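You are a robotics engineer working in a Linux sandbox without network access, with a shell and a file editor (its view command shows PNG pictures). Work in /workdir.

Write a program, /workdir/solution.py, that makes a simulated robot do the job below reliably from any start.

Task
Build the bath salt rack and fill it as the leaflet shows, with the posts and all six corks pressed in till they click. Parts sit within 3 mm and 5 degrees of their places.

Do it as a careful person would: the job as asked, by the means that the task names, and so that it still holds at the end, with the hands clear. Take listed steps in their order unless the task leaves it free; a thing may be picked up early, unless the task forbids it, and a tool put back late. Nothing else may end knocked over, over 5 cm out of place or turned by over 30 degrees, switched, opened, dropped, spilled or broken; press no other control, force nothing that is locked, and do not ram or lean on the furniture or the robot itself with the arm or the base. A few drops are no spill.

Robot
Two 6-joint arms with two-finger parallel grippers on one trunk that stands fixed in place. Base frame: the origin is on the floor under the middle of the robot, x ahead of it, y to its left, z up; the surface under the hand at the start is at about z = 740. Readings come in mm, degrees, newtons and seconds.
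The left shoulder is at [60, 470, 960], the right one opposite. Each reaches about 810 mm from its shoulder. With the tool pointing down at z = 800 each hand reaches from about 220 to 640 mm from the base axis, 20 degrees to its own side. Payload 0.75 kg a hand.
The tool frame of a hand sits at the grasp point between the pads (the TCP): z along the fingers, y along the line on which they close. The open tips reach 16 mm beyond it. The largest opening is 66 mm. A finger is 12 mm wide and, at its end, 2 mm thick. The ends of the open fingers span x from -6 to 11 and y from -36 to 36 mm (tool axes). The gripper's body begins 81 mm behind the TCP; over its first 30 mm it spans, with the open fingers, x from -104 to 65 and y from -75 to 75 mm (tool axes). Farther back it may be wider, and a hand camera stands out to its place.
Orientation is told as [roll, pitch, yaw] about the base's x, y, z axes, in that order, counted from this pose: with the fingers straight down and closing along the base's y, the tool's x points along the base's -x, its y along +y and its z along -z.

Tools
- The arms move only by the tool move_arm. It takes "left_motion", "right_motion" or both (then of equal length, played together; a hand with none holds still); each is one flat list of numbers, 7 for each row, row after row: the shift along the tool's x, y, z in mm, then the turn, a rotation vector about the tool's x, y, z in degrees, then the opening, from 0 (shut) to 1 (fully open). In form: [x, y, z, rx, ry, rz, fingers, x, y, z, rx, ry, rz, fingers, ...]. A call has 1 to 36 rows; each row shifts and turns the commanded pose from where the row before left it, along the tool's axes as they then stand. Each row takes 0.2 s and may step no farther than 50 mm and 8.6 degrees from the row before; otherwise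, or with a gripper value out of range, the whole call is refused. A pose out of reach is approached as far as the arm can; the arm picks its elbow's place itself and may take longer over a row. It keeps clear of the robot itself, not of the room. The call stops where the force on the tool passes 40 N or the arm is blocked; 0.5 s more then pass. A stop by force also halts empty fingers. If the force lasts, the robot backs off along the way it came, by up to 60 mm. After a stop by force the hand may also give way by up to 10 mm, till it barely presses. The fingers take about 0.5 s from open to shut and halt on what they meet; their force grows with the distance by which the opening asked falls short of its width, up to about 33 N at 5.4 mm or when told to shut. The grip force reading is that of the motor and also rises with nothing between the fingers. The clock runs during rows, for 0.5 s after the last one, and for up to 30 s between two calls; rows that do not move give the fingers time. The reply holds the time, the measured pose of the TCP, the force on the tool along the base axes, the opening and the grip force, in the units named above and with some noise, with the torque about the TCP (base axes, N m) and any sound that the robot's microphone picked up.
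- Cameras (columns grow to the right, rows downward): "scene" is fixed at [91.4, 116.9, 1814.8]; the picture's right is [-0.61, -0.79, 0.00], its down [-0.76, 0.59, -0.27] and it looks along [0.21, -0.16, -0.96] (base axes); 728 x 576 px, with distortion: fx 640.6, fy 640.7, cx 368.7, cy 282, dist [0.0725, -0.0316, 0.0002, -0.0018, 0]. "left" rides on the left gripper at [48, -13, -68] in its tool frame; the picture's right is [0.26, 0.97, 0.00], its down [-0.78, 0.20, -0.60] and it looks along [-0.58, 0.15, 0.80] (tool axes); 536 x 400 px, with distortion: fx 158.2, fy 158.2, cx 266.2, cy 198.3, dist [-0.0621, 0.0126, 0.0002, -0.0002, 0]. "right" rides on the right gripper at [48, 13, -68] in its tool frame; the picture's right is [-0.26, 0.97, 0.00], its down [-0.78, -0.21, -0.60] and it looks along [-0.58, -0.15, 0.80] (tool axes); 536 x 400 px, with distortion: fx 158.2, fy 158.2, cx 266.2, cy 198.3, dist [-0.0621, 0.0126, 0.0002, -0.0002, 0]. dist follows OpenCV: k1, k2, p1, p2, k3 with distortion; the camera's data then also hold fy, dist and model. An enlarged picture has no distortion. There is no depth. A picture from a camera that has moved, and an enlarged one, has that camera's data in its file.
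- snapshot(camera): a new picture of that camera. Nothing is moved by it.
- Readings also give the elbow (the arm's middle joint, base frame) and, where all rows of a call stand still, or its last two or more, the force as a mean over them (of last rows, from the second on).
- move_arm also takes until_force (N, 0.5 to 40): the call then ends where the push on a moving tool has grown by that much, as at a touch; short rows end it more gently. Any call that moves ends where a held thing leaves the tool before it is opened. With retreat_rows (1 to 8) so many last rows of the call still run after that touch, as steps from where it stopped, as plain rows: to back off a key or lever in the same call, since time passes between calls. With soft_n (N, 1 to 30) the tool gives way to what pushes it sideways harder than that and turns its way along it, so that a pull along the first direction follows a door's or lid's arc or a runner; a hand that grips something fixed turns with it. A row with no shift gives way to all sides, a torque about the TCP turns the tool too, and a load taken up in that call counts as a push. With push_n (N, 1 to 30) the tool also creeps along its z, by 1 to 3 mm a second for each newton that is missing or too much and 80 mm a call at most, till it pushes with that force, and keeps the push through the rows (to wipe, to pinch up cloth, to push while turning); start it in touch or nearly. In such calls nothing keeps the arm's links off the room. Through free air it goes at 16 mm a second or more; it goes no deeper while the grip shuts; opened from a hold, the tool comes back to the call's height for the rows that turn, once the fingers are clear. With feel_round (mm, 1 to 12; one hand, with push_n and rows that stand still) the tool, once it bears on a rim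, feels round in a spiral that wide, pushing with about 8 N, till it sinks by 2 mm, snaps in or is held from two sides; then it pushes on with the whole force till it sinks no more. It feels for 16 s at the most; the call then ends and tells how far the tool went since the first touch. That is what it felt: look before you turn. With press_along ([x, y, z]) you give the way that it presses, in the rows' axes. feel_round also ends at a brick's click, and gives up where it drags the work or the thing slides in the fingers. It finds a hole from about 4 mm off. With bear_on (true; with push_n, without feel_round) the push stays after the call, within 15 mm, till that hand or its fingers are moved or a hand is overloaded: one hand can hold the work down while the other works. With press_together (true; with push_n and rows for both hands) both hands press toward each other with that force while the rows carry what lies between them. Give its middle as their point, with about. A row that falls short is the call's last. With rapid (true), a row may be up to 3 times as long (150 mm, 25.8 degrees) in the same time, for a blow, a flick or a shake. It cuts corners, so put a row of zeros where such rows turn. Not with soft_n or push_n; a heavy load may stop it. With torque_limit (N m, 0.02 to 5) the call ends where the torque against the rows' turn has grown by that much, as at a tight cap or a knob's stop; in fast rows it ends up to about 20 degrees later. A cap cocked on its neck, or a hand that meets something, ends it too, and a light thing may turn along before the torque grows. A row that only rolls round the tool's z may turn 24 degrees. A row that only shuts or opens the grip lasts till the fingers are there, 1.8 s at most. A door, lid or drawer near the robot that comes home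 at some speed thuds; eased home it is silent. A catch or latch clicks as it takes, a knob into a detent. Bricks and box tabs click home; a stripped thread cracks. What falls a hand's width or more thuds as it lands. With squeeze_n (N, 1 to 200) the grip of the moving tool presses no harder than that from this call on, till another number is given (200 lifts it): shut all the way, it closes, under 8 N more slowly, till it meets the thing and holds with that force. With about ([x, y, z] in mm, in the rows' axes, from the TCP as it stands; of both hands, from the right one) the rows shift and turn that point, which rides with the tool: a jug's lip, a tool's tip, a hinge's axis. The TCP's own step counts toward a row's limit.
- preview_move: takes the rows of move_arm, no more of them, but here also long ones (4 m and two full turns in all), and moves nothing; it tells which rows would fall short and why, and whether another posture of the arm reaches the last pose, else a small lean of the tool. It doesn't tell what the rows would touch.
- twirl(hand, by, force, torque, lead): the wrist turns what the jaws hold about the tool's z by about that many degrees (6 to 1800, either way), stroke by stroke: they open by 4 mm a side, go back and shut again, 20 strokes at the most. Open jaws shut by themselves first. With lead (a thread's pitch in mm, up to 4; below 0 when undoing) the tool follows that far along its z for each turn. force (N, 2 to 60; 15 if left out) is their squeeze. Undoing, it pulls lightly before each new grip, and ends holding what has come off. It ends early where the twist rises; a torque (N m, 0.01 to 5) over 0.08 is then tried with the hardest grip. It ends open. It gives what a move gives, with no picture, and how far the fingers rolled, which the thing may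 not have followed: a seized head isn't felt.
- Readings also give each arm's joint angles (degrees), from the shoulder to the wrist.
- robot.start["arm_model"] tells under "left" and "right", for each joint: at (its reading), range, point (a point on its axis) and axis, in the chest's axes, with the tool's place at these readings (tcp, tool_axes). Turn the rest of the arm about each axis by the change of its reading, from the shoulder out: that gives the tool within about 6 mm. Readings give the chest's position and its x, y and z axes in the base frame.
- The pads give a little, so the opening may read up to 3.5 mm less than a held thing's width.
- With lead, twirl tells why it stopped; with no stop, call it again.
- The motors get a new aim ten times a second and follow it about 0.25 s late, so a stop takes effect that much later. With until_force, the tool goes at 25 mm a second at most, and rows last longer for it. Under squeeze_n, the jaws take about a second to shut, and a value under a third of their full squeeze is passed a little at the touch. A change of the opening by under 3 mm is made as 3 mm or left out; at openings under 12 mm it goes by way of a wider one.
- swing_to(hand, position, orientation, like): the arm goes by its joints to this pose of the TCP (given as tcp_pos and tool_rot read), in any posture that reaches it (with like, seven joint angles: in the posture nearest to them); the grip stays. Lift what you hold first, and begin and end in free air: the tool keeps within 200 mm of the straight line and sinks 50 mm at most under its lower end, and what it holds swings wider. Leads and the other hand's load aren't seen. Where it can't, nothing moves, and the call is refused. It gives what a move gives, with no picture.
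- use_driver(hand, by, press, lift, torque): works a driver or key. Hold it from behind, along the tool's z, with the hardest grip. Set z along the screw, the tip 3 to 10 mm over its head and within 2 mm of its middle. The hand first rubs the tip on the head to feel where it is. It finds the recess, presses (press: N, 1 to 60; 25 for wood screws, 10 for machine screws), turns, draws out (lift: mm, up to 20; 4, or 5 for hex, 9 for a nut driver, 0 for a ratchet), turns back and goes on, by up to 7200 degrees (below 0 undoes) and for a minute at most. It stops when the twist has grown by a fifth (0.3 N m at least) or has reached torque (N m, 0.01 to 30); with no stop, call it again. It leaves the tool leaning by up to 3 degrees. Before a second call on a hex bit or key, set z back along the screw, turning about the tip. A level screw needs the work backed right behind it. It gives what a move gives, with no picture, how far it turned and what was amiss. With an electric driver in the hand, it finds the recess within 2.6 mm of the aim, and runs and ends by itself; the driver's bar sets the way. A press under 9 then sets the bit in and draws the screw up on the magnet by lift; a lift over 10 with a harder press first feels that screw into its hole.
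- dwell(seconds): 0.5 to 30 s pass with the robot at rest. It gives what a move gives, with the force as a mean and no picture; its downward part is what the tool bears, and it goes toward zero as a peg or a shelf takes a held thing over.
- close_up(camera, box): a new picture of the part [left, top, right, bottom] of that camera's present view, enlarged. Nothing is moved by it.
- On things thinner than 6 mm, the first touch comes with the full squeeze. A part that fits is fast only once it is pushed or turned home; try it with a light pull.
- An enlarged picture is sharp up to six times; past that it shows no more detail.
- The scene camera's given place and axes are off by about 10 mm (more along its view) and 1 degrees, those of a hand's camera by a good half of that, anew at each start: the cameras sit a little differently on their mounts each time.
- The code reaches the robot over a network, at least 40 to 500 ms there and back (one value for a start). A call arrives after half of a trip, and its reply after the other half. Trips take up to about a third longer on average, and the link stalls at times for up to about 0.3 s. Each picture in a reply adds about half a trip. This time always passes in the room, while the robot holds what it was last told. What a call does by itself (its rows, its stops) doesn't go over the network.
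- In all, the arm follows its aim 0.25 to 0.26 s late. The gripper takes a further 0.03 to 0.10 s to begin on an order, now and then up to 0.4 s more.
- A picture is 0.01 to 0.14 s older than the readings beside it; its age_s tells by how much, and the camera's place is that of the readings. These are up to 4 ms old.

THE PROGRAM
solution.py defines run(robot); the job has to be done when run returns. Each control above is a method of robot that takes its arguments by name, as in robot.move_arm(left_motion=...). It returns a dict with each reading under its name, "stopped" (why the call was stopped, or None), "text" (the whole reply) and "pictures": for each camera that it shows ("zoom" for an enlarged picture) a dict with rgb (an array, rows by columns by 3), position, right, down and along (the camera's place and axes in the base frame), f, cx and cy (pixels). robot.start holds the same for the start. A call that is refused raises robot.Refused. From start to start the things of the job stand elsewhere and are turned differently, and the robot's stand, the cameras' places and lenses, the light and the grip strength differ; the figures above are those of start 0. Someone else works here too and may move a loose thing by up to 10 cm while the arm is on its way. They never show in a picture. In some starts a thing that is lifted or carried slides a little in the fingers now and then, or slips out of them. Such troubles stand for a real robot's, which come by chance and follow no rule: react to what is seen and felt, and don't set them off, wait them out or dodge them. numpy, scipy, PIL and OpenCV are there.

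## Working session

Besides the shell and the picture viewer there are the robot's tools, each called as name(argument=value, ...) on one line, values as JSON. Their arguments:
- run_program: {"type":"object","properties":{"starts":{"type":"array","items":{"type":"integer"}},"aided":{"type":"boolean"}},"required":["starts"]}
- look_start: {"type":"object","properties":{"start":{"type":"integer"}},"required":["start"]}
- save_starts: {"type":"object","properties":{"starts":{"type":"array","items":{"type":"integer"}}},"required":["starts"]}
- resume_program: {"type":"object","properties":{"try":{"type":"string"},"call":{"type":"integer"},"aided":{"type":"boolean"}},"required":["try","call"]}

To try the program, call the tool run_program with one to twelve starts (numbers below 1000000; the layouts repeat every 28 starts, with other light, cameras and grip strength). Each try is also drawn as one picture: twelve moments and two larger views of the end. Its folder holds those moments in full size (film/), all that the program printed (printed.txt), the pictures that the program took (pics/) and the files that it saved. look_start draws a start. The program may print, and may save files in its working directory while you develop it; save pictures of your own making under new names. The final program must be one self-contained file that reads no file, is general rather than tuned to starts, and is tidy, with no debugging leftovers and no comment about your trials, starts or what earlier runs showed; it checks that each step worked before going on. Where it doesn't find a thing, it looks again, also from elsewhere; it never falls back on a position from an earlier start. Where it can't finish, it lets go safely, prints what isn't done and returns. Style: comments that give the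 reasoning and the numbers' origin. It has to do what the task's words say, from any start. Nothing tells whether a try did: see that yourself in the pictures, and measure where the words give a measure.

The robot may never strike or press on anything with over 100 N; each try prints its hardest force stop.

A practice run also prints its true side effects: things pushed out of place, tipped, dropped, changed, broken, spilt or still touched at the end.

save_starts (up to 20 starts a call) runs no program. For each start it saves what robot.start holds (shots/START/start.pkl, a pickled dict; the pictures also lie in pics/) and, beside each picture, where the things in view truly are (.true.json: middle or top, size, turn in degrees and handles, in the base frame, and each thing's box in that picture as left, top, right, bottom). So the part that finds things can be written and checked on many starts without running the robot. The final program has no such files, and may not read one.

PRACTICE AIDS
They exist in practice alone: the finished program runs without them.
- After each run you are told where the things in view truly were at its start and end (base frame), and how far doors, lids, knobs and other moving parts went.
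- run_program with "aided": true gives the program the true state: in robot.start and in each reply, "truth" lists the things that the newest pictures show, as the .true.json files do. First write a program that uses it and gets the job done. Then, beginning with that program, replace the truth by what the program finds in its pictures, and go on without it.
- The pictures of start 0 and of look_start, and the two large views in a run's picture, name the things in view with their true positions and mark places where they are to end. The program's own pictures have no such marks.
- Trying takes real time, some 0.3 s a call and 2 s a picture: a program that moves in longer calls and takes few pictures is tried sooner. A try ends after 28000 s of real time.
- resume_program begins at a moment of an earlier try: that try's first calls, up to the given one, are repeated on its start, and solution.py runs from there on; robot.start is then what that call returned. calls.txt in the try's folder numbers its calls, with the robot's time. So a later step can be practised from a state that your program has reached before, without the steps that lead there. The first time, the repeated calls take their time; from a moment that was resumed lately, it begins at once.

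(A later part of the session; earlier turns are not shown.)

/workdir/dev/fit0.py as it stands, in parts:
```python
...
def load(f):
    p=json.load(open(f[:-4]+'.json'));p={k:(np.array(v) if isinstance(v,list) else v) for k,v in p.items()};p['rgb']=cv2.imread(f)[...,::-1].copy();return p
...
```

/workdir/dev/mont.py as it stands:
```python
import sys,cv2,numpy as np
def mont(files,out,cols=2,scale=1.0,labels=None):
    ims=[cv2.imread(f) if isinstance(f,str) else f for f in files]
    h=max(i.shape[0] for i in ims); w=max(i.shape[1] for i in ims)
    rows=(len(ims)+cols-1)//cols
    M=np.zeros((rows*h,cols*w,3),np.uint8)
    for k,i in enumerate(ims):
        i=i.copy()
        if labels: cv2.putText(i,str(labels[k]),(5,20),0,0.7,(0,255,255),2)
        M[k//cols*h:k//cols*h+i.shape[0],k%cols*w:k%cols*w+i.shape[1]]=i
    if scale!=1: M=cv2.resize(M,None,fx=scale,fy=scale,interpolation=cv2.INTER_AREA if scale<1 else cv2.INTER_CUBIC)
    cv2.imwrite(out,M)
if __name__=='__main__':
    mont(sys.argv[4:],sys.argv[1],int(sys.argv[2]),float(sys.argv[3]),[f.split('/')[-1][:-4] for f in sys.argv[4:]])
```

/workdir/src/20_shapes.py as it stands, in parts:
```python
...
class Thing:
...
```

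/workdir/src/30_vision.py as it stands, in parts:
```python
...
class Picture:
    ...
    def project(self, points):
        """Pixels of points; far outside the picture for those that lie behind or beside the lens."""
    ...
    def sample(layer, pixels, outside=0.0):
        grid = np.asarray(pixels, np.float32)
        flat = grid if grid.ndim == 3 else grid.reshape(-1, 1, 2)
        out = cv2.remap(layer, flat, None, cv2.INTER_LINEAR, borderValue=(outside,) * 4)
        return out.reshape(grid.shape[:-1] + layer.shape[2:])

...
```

```bash
cd /workdir && for s in 24 11 25; do echo == $s; sed -n '/CHECKPOINT foot/,$p' runs/022_start$s/log.txt | grep  "enter\|sunk\|press\|\.Trouble\|ROBOT\|POST\|RAIL\|TUBE\|CORK\|Error" | awk '/CORK/{c=1} /TUBE/{t++} {if ($2!="press" || t>=3) print}' | sed 's/^\[[0-9]*\] *//' | cut -c1-120 | tr '\n' '|' ; echo; done
```

```text
== 24
enter 0 -0.27 0.46 0.08 11.8|enter 1 1.43 -0.82 -6.44 3.7|sunk [ 0.1 -0.3  1.8] [0.9 2.  0.3]|ROBOT: heard: snap|POST True [([430.0, 71.0, 791.0], 15.0, 0), ([509.0, -445.0, 792.0], -90.0, 0)] [([430.0, -49.0, 750.0], -90.0, 0)]|enter 0 0.23 -0.31 -3.01 4.3|sunk [-0.3 -0.9  2.4] [-0.9 -0.4 -0.7]|ROBOT: heard: snap|POST True [([430.0, 69.0, 791.0], 15.0, 0), ([429.0, -171.0, 791.0], -74.0, 0)] [([430.0, -51.0, 750.0], -90.0, 0)]|enter 0 -1.75 -1.86 -4.23 2.6|sunk [ 1.  -0.6  2.9] [ 0.9 -0.1 -0.1]|RAIL [([430.0, -51.0, 820.0], -90.0, 0)] [([430.0, -51.0, 750.0], -90.0, 0)]|enter 0 -0.64 -1.06 -3.67 4.9|sunk [-0.2 -1.8 13.6] [  5.5 -11.   -1.1]|enter 0 -1.81 -1.52 -3.49 5.7|sunk [-0.8 -0.1  0.7] [-1.9  5.4 -1.3]|TUBE [([427.0, -140.0, 807.0], 159.0, 0)] [([429.0, -50.0, 750.0], -91.0, 0)]|enter 0 -2.54 -0.15 -8.4 4.1|sunk [-0.2  0.4 12.6] [ 3.4 -4.5 -1.5]|enter 0 -3.03 0.16 -6.2 4.7|sunk [0.1 0.3 1.9] [ 6.3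 -7.  -0.6]|TUBE [([427.0, -140.0, 807.0], 159.0, 0), ([429.0, -104.0, 808.0], 164.0, 1)] [([429.0, -50.0, 750.0], -91.0, 0)]|enter 0 -1.17 -0.25 -3.21 1.1|sunk [-0.4 -1.8 15.5] [ 6.5 -7.2 -0.2]|enter 0 -1.47 -0.94 -2.7 4.5|sunk [-0.1 -0.5  5.7] [-6.5  9.  -1.4]|TUBE [([427.0, -140.0, 807.0], 159.0, 0), ([429.0, -105.0, 807.0], 164.0, 0), ([430.0, -32.0, 807.0], -151.0, 0)] [([429|    trace('CORK',K.fit_in(R,t,pose((0,s*y,110.5)),[11]),[t for t in tru(robot,'cork') if t[0][2]>800],tru(robot,'foot'))|<run_path>.Trouble: the cork is not where it was|
== 11
enter 0 -0.17 0.12 -6.15 5.6|sunk [-0.8 -0.   2.2] [-1.6 -1.6  0. ]|ROBOT: heard: snap|POST True [([430.0, 129.0, 791.0], 61.0, 0), ([510.0, -395.0, 792.0], -90.0, 0)] [([430.0, 9.0, 750.0], -90.0, 0)]|enter 0 -0.05 -0.38 -4.0 2.7|sunk [-0.1 -0.7  2.6] [-1.5 -1.7 -0.7]|ROBOT: heard: snap|POST True [([430.0, 128.0, 791.0], 61.0, 0), ([428.0, -112.0, 791.0], -167.0, 0)] [([429.0, 8.0, 750.0], -91.0, 0)]|enter 0 -1.67 -1.28 -5.82 0.1|sunk [1.5 0.1 2.4] [-0.6 -0.2 -1. ]|RAIL [([430.0, 9.0, 820.0], -91.0, 0)] [([430.0, 9.0, 750.0], -91.0, 0)]|enter 0 -1.33 -0.7 -4.1 5.6|sunk [-2.   1.4 10.5] [ 0.8 -1.2 -1.4]|enter 0 -1.3 -0.73 -7.12 8.6|sunk [ 0.6 -1.6  1.1] [ 3.6 -5.8  0.4]|TUBE [([430.0, -82.0, 807.0], -165.0, 0)] [([430.0, 9.0, 750.0], -91.0, 0)]|enter 0 -1.6 0.17 -2.65 0.1|sunk [-0.2 -0.3 12.8] [ 0.1 -1.1 -0.2]|enter 0 -1.37 -0.6 -6.76 3.4|sunk [ 0.3 -1.5  1.3] [ 1.6 -2.1  1.2]|TUBE [([430.0, -82.0, 807.0], -165.0, 0), ([429.0, -45.0, 807.0], -151.0, 0)] [([430.0, 9.0, 750.0], -90.0, 0)]|enter 0 -1.93 -0.14 -7.19 0.9|sunk [ 0.8 -1.1 14.3] [ 0.3 -1.1 -1.4]|enter 0 -1.82 0.27 -6.21 2.3|sunk [ 0.8 -0.2  1.8] [ 2.2 -4.7  1.3]|TUBE [([430.0, -82.0, 807.0], -165.0, 0), ([430.0, -45.0, 807.0], -151.0, 0), ([431.0, 26.0, 807.0],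 -106.0, 0)] [([430.|enter 0 -2.64 0.29 -7.9 3.0|sunk [-0.1  0.4  1.9] [ 6.1 10.3  0.9]|press 4 [-2.7 -1.8  0.7] [ 0.8  0.4 57.3] [-5.1 -7.6  4.3] 24.6|press 7 [-1.7 -0.1  0.1] [ 1.2  0.1 57.3] [-1.9 -2.6 11.4] 24.6|press 10 [-1.1  0.3 -0.4] [ 1.4 -0.4 57.3] [ 3.7  4.7 16.7] 24.6|press 13 [-3.7 -0.1 -1.1] [ 2.3 -0.3 57.3] [-4.3 -7.6 17.1] 24.6|press 16 [-4.4 -0.4 -4.4] [ 3.2 -0.6 57.2] [-5.2 -9.  19.6] 24.6|ROBOT: heard: snap|press 19 [-2.8  0.3 -6.7] [ 3.7 -0.5 57.2] [ -7.9 -12.2  22.7] 24.6|CORK True [([429.0, 27.0, 864.0], -167.0, 0)] [([429.0, 9.0, 750.0], -90.0, 0)]|enter 0 0.94 -1.03 0.09 10.7|enter 1 0.89 -0.85 0.07 9.2|enter 2 1.34 -1.2 0.13 9.9|enter 3 0.73 -0.37 -0.18 9.3|enter 4 0.42 0.05 -0.32 7.8|enter 5 3.08 0.7 -0.23 9.3|enter 6 0.13 0.53 -0.88 9.4|enter 7 -0.28 0.2 -0.72 7.1|enter 8 1.82 1.1 -0.52 9.7|enter 9 2.26 -1.88 -0.43 9.5|enter 0 2.23 -0.86 -0.34 8.4|enter 1 1.44 -0.59 -0.56 7.2|enter 2 0.78 -0.86 -0.55 8.0|enter 3 0.22 1.74 -0.57 8.2|enter 4 0.74 -2.09 -0.44 8.8|enter 5 0.65 -0.49 -5.83 2.8|sunk [-0.1 -0.   3.4] [-2.  -1.2 -1.8]|press 4 [-2.1 -1.1  1.6] [-0.2  0.8 57.3] [-1.6  0.6  2.2] 24.6|press 7 [-2.3 -1.4 -0.4] [-0.2  1.1 57.3] [-1.9 -0.5  9.2] 24.6|press 10 [-1.  -1.7 -1.3] [-0.6  1.5 57.3] [-3.5 -0.8 13.5] 24.6|press 13 [ 0.2 -2.  -1.6] [-0.7  2.1 57.3] [-5.4 -2.6 18. ] 24.6|press 16 [ 0.2 -2.8 -3. ] [-1.2  2.7 57.2] [-4.8 -1.3 19.8] 24.6|ROBOT: heard: snap|press 19 [-0.7 -3.2 -6.5] [-1.2  3.4 57.2] [-6.3 -2.7 20.6] 24.6|CORK True [([429.0, 27.0, 864.0], -167.0, 0), ([430.0, -45.0, 864.0], -103.0, 0)] [([429.0, 9.0, 750.0], -90.0, 0)]|enter 0 1.3 -1.83 -1.04 13.2|enter 1 1.52 -1.25 -1.14 9.9|enter 2 0.36 -1.58 -1.02 11.0|enter 3 -0.05 1.26 -0.74 13.0|enter 4 -0.1 0.61 -0.98 9.9|enter 5 0.89 -1.04 -8.75 0.5|sunk [-1.4 -0.4  2. ] [ 3.9  3.1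 -0.2]|press 4 [-0.9 -1.   0.3] [-0.9  0.9 57.3] [2.3 3.9 4.3] 24.6|press 7 [-0.9 -1.4 -0.7] [-1.3  1.4 57.3] [-3.5  1.  11.3] 24.6|press 10 [ 1.1 -2.1 -1.6] [-1.8  1.9 57.2] [-4.4 -0.7 16.5] 24.6|press 13 [ 2.3 -3.2 -3.2] [-2.8  2.9 57.2] [-2.8  1.  20. ] 24.6|ROBOT: heard: snap|press 16 [ 2.7 -3.4 -6.3] [-3.6  3.5 57.1] [-4.2 -0.2 22.1] 24.6|CORK True [([429.0, 27.0, 864.0], -167.0, 0), ([430.0, -45.0, 864.0], -102.0, 0), ([430.0, -81.0, 864.0], -59.0, 0)] [([|
== 25
enter 0 0.25 -0.72 -5.88 3.1|sunk [0.4 0.3 1. ] [6.2 8.3 1.9]|ROBOT: heard: snap|POST True [([433.0, 78.0, 791.0], -105.0, 0), ([510.0, -445.0, 792.0], -90.0, 0)] [([432.0, -42.0, 750.0], -90.0, 0)]|enter 0 0.01 -0.97 -2.17 5.4|enter 1 2.74 -0.79 -0.17 8.8|enter 2 -1.15 -0.7 -3.13 4.0|sunk [ 0.2 -1.4  1.7] [-2.2 -2.4 -1.5]|ROBOT: heard: snap|POST True [([433.0, 77.0, 791.0], -105.0, 0), ([429.0, -163.0, 791.0], -167.0, 0)] [([431.0, -43.0, 750.0], -91.0, 0)]|enter 0 -2.88 -0.79 -6.59 3.2|sunk [-0.2 -1.1  0.4] [-4.3 -5.4 -1.2]|RAIL [([432.0, -43.0, 820.0], -91.0, 0)] [([431.0, -43.0, 750.0], -91.0, 0)]|enter 0 -2.6 -1.2 -10.34 2.3|sunk [-1.5  0.1  9.4] [-5.5  4.7 -1.6]|enter 0 -1.84 -0.8 -5.69 6.9|sunk [-0.2 -0.8  2.1] [-2.3  2.3  0.3]|TUBE [([431.0, -133.0, 807.0], -91.0, 0)] [([431.0, -43.0, 750.0], -91.0, 0)]|enter 0 -1.93 -1.51 -9.81 0.8|sunk [-0.1 -0.3 10.6] [ 5.3 -8.7 -2.4]|enter 0 -0.31 -1.29 -3.96 3.5|sunk [-1.1 -0.3  2. ] [-4.9  6.5 -1.7]|TUBE [([431.0, -133.0, 807.0], -91.0, 0), ([431.0, -97.0, 807.0], -46.0, 0)] [([431.0, -43.0, 750.0], -91.0, 0)]|enter 0 -4.24 0.03 -7.59 1.6|sunk [-0.7  0.3 15.7] [ 7.  -8.6 -0.4]|enter 0 -2.85 -0.31 -4.21 6.6|sunk [-0.4  0.2  3.9] [ 5.1 -7.1  2.8]|TUBE [([431.0, -133.0, 807.0], -92.0, 0), ([431.0, -97.0, 807.0], -46.0, 0), ([432.0, -26.0, 807.0], -166.0, 0)] [([431.|enter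 0 -1.74 0.06 -7.15 2.0|sunk [-0.8  0.3  4.9] [-0.9  0.7 -0.8]|press 4 [-3.5 -3.3  1.1] [-0.   1.2 57.3] [-1.4 -0.3  1. ] 24.4|press 7 [-0.1 -2.3 -0.2] [-0.4  1.4 57.3] [-5.1 -4.7 10.4] 24.4|press 10 [ 0.7 -2.1 -0.4] [-0.6  1.7 57.3] [-1.5 -0.4 14.6] 24.4|press 13 [ 0.8 -2.7 -0.7] [-0.6  2.1 57.3] [-3.6 -2.1 18.8] 24.4|ROBOT: heard: snap|press 16 [-0.2 -2.3 -2.2] [-1.   2.6 57.2] [-3.9 -3.6 20.8] 24.4|CORK True [([432.0, -25.0, 864.0], -105.0, 1)] [([431.0, -43.0, 750.0], -91.0, 0)]|    trace('CORK',K.fit_in(R,t,pose((0,s*y,110.5)),[11]),[t for t in tru(robot,'cork') if t[0][2]>800],tru(robot,'foot'))|<run_path>.Trouble: the cork is not where it was|
```

```bash
cd /workdir && for s in 24 25; do grep "plan cork\|refine cork\|locate right cork" runs/022_start$s/log.txt | tail -5 | cut -c1-170; done; python3 dev/mont.py /tmp/m.png 3 0.66 $(ls runs/022_start24/v/*_cork.jpg | tail -1) $(ls runs/022_start25/v/*_cork.jpg | tail -3)  $(ls runs/022_start11/v/*_cork.jpg | sed -n '5,9p')
```

```text
[174] plan cork right 0.55 10.0 -0.22 119.19 [29.7 32.7 99.5 -7.  36.5 35. ] [ 47.3  46.2  52.5  10.5  75.5 -74.2]
[176]   locate right cork board 0.84 799 [ 0.6  0.4  0.2 -0.1 -0.1  0.1] [1.4 1.4 1.1 0.3 0.3 0.3]
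[176]   refine cork 0.65 66 [ 0.4 -0.1  0.  -0.   0.   0. ] [0.2 0.1 0.3 0.5 0.5 1. ]
[179]   locate right cork board 0.86 404 [ 0.2 -0.  -0.3 -0.  -0.1 -0. ] [0.6 0.6 0.6 0.1 0.2 0.1]
[179]   refine cork 0.43 69 [ 0.1  0.1 -0.  -0.  -0.   0. ] [0.2 0.1 0.3 0.5 0.4 1. ]
[200] plan cork right 1.3 20.0 93.69 -15.96 [ 17.8  39.4  88.7  27.6  48.1 -91. ] [ 52.1  33.   78.3 -19.1  60.8  78.2]
[202]   locate right cork board 0.84 361 [-0.3  0.7 -0.2 -0.2 -0.1  0.1] [1.3 1.3 1.  0.3 0.3 0.3]
[202]   refine cork 0.69 68 [ 0.1  0.1  0.  -0.   0.1 -0. ] [0.1 0.2 0.3 0.5 0.5 1. ]
[207]   locate right cork board 0.72 244 [-0.4 -0.1  0.   0.  -0.   0. ] [0.6 0.6 0.6 0.2 0.2 0.1]
[207]   refine cork 0.44 68 [-0.2  0.1 -0.   0.   0.  -0. ] [0.1 0.3 0.3 0.5 0.5 1. ]
```

View /tmp/m.png

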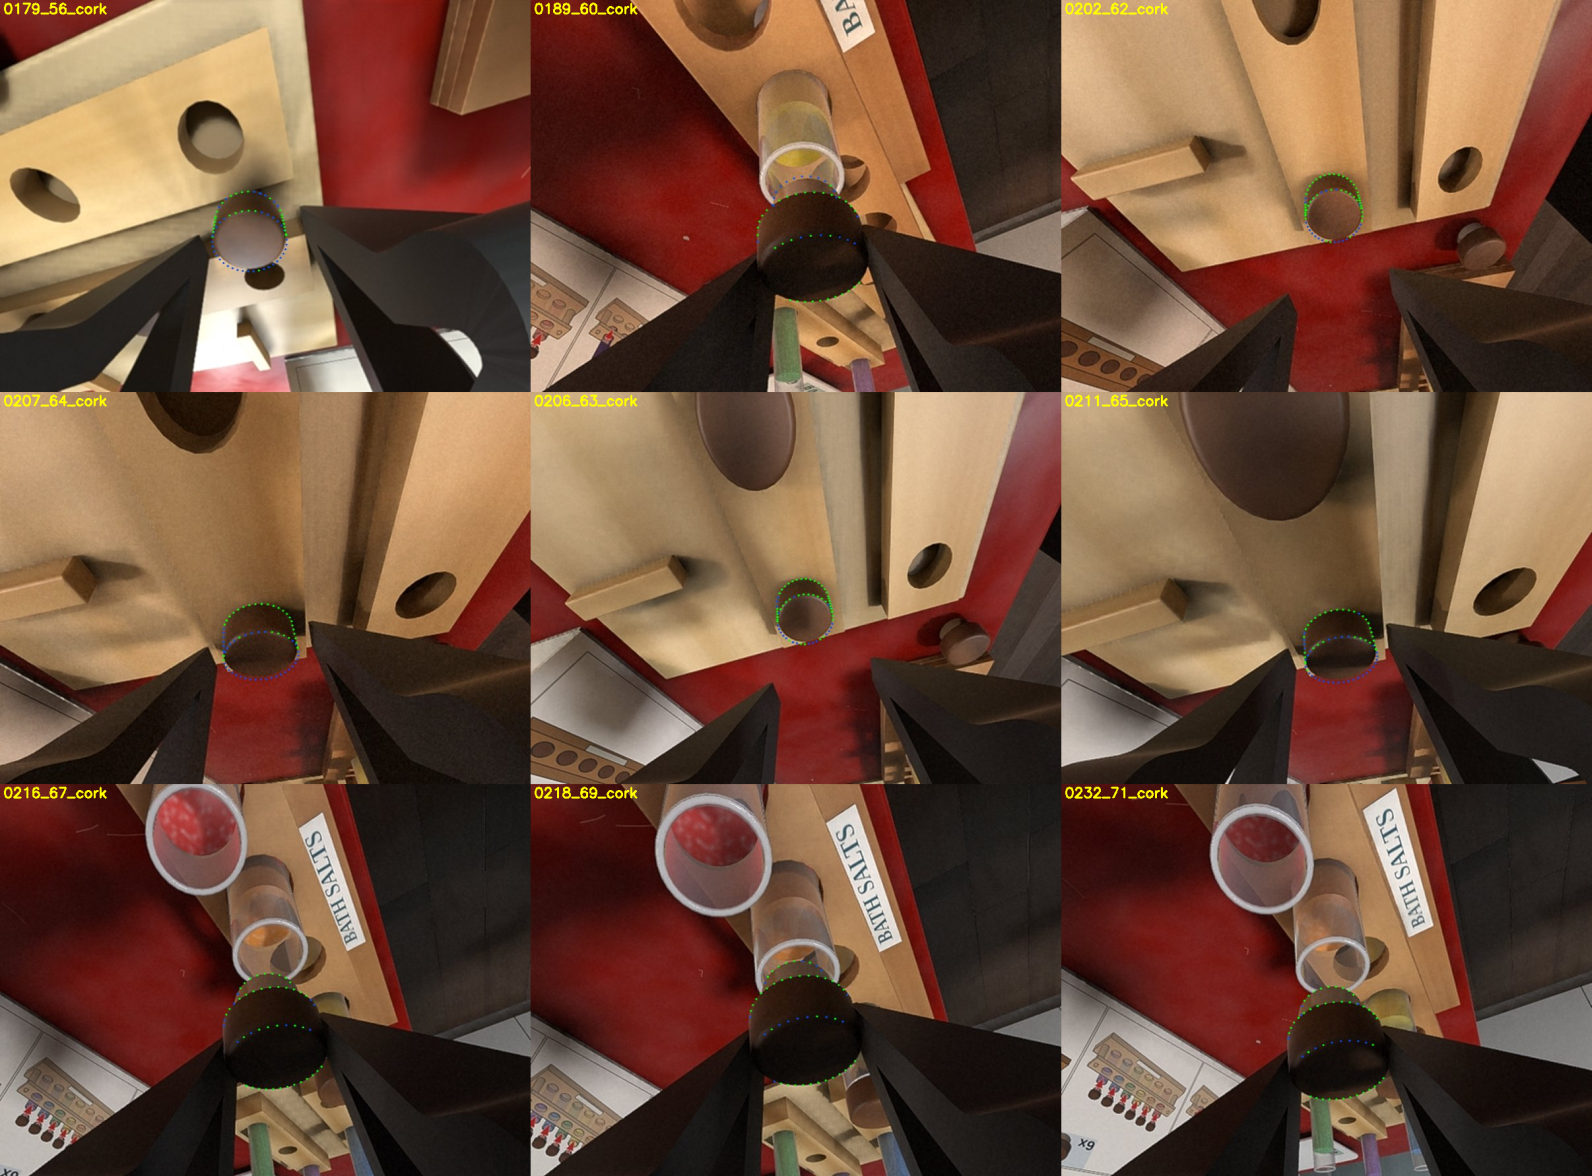

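```bash
cd /workdir
python3 - <<'E'
import pickle,cv2,numpy as np
rows=[]
for s in (2,8,22):
    d=pickle.load(open(f'/workdir/runs/015_start{s}/sv.pkl','rb'))
    rows.append(np.hstack([cv2.resize(d[k]['rgb'][...,::-1],(536,400)) for k in ('right0','corks0','corks1')]))
rows.append(np.hstack([cv2.resize(pickle.load(open(f'/workdir/runs/015_start{s}/sv.pkl','rb'))[k]['rgb'][...,::-1],(536,400)) for s,k in ((8,'left0'),(8,'tubes'),(2,'left0'))]))
cv2.imwrite('/tmp/m.png',np.vstack(rows))
E
```

```text
(no output)
```

View /tmp/m.png

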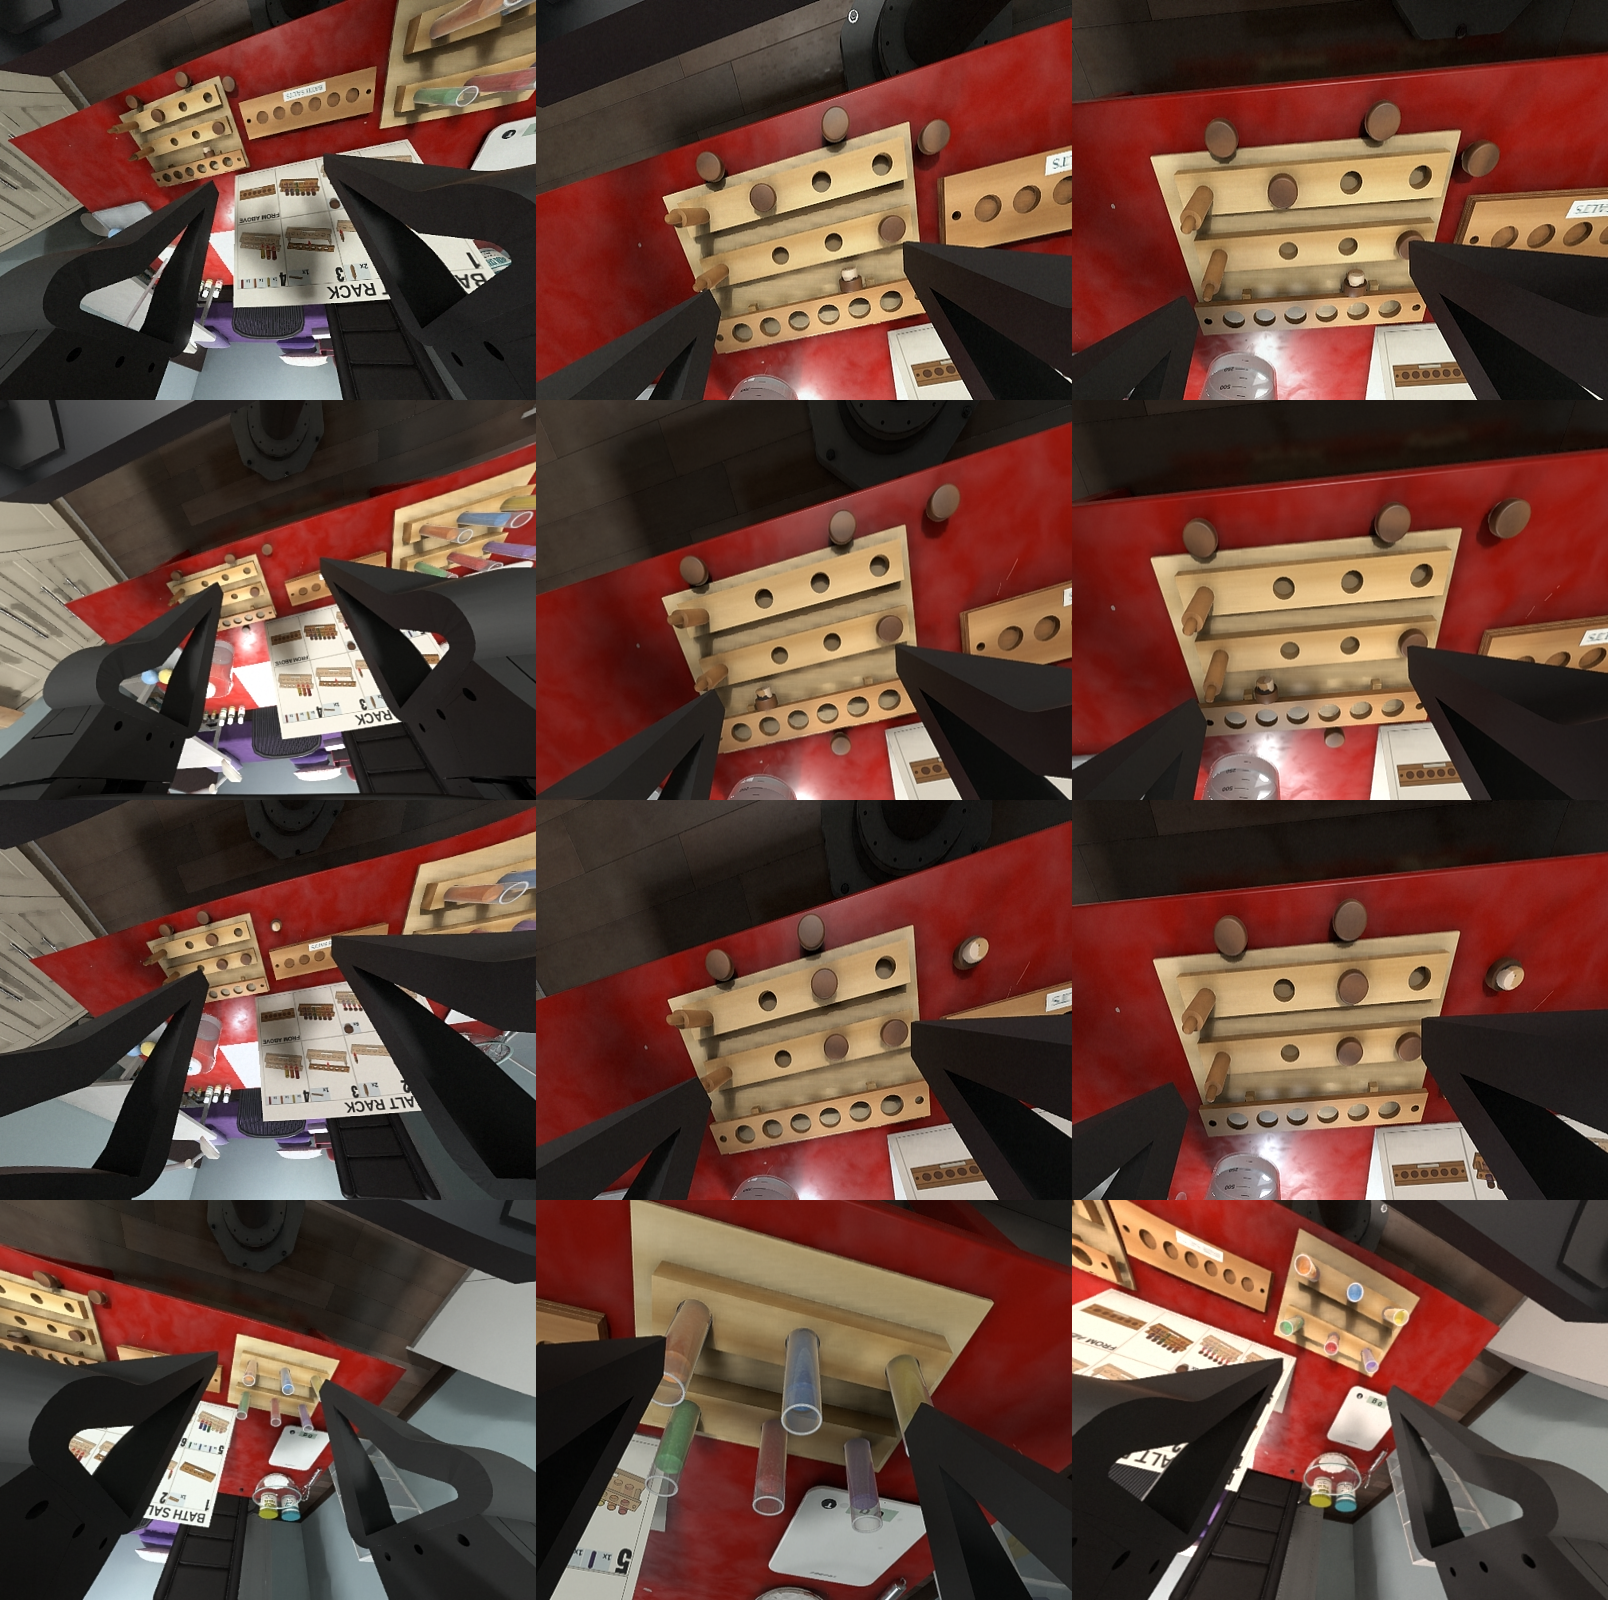

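```bash
cd /workdir && cat > dev/sv.py <<'E'
exec(open('/workdir/dev/fit0.py').read())
def pic_of(d):
    T=d['T'];p=Picture(dict(rgb=d['rgb'],f=d['focal'][0],fy=d['focal'][1],cx=d['centre'][0],cy=d['centre'][1],dist=d['dist'],right=T[:3,0],down=T[:3,1],along=T[:3,2],position=T[:3,3]))
    p.blind=d['blind'].astype(np.float32);return p
def sv(s): return pickle.load(open(f'/workdir/runs/015_start{s}/sv.pkl','rb'))
E
cat > dev/c1.py <<'E'
exec(open('/workdir/dev/sv.py').read())
ims=[]
for s in (2,3,8,9,10,20,22):
    d=sv(s);p=pic_of(d['corks1']);L=np.log(p.smooth+12);g=2*L[...,1]-L[...,0]-L[...,2];y=L[...,1]-L[...,2]
    th=[Thing(k,T) for k,T in d['things']];cb=[t for t in th if t.kind=='cork board'][0]
    def at(P): 
        u=p.project(np.array(P,float));return np.c_[p.sample(g,u),p.sample(y,u),p.sample(p.smooth[...,1],u)]
    print(s,'board',np.median(at([cb.at(x,yy,21) for x in (-70,-10) for yy in (70,10,-50)]),0),'table',np.median(at([cb.at(-120,yy,0) for yy in range(-150,150,20)]),0))
    print('   corks',*[at([np.array(t['centre'])+(0,0,11)])[0] for t in d['truth'] if t['name']=='tube cork'])
    if s in (3,8,10,20): ims.append(np.hstack([cv2.resize(a,(536,400)) for a in (p.rgb[...,::-1].astype(np.uint8),cv2.applyColorMap(np.clip((g+.6)*255/1.0,0,255).astype(np.uint8),cv2.COLORMAP_TURBO),cv2.applyColorMap(np.clip((y+.2)*255/.9,0,255).astype(np.uint8),cv2.COLORMAP_TURBO))]))
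cv2.imwrite('/tmp/m.png',np.vstack(ims))
print([t for t in sv(20)['truth'] if t['name']=='tube cork' and t['tilt']])
E
python3 dev/c1.py
```

```text
2 board [  0.17   0.32 190.81] table [-1.01  0.19 34.72]
   corks [ 0.03  0.34 92.23] [-0.01  0.29 97.75] [-0.02  0.24 81.31] [-0.06  0.12 36.34] [-0.    0.27 83.97] [-0.02  0.27 87.99]
3 board [  0.1    0.28 144.91] table [-1.07  0.12 24.93]
   corks [-0.07  0.25 68.09] [-0.07  0.22 54.58] [-0.08  0.22 53.61] [-0.1   0.15 73.06] [-0.13  0.14 60.2 ] [-0.1   0.19 65.42]
8 board [  0.16   0.33 184.75] table [-1.03  0.16 34.16]
   corks [-0.03  0.27 90.03] [-0.01  0.3  82.55] [-0.03  0.28 75.13] [-0.04  0.17 40.68] [ -0.08   0.1  118.81] [-0.01  0.26 57.71]
9 board [  0.17   0.36 157.79] table [-1.05  0.18 25.18]
   corks [-0.01  0.32 82.19] [-0.01  0.31 79.56] [-0.03  0.27 66.08] [-0.05  0.26 71.36] [-0.06  0.24 64.52] [-0.08  0.22 71.08]
10 board [  0.2    0.34 200.  ] table [-1.    0.2  36.74]
   corks [ 0.07  0.34 76.54] [  0.02   0.29 100.07] [ -0.01   0.15 117.87] [  0.01   0.15 139.91] [ 0.02  0.28 75.34] [  0.02   0.1  152.2 ]
20 board [  0.2    0.39 150.07] table [-0.97  0.24 27.71]
   corks [ 0.03  0.35 70.82] [-0.03  0.24 67.98] [-0.03  0.28 58.82] [ 0.    0.32 64.06] [-0.02  0.26 63.49] [-0.03  0.25 69.17]
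22 board [  0.13   0.3  176.77] table [-1.04  0.21 33.05]
   corks [  0.03   0.17 188.09] [-0.04  0.27 89.38] [-0.06  0.24 79.28] [-0.09  0.18 77.89] [-0.09  0.16 80.24] [-0.07  0.24 80.31]
[{'name': 'tube cork', 'centre': [398.0, -312.0, 752.0], 'size': [26.0, 26.0, 24.0], 'yaw': -34.0, 'tilt': 68, 'foot_top_z': [733.0, 771.0]}]
```

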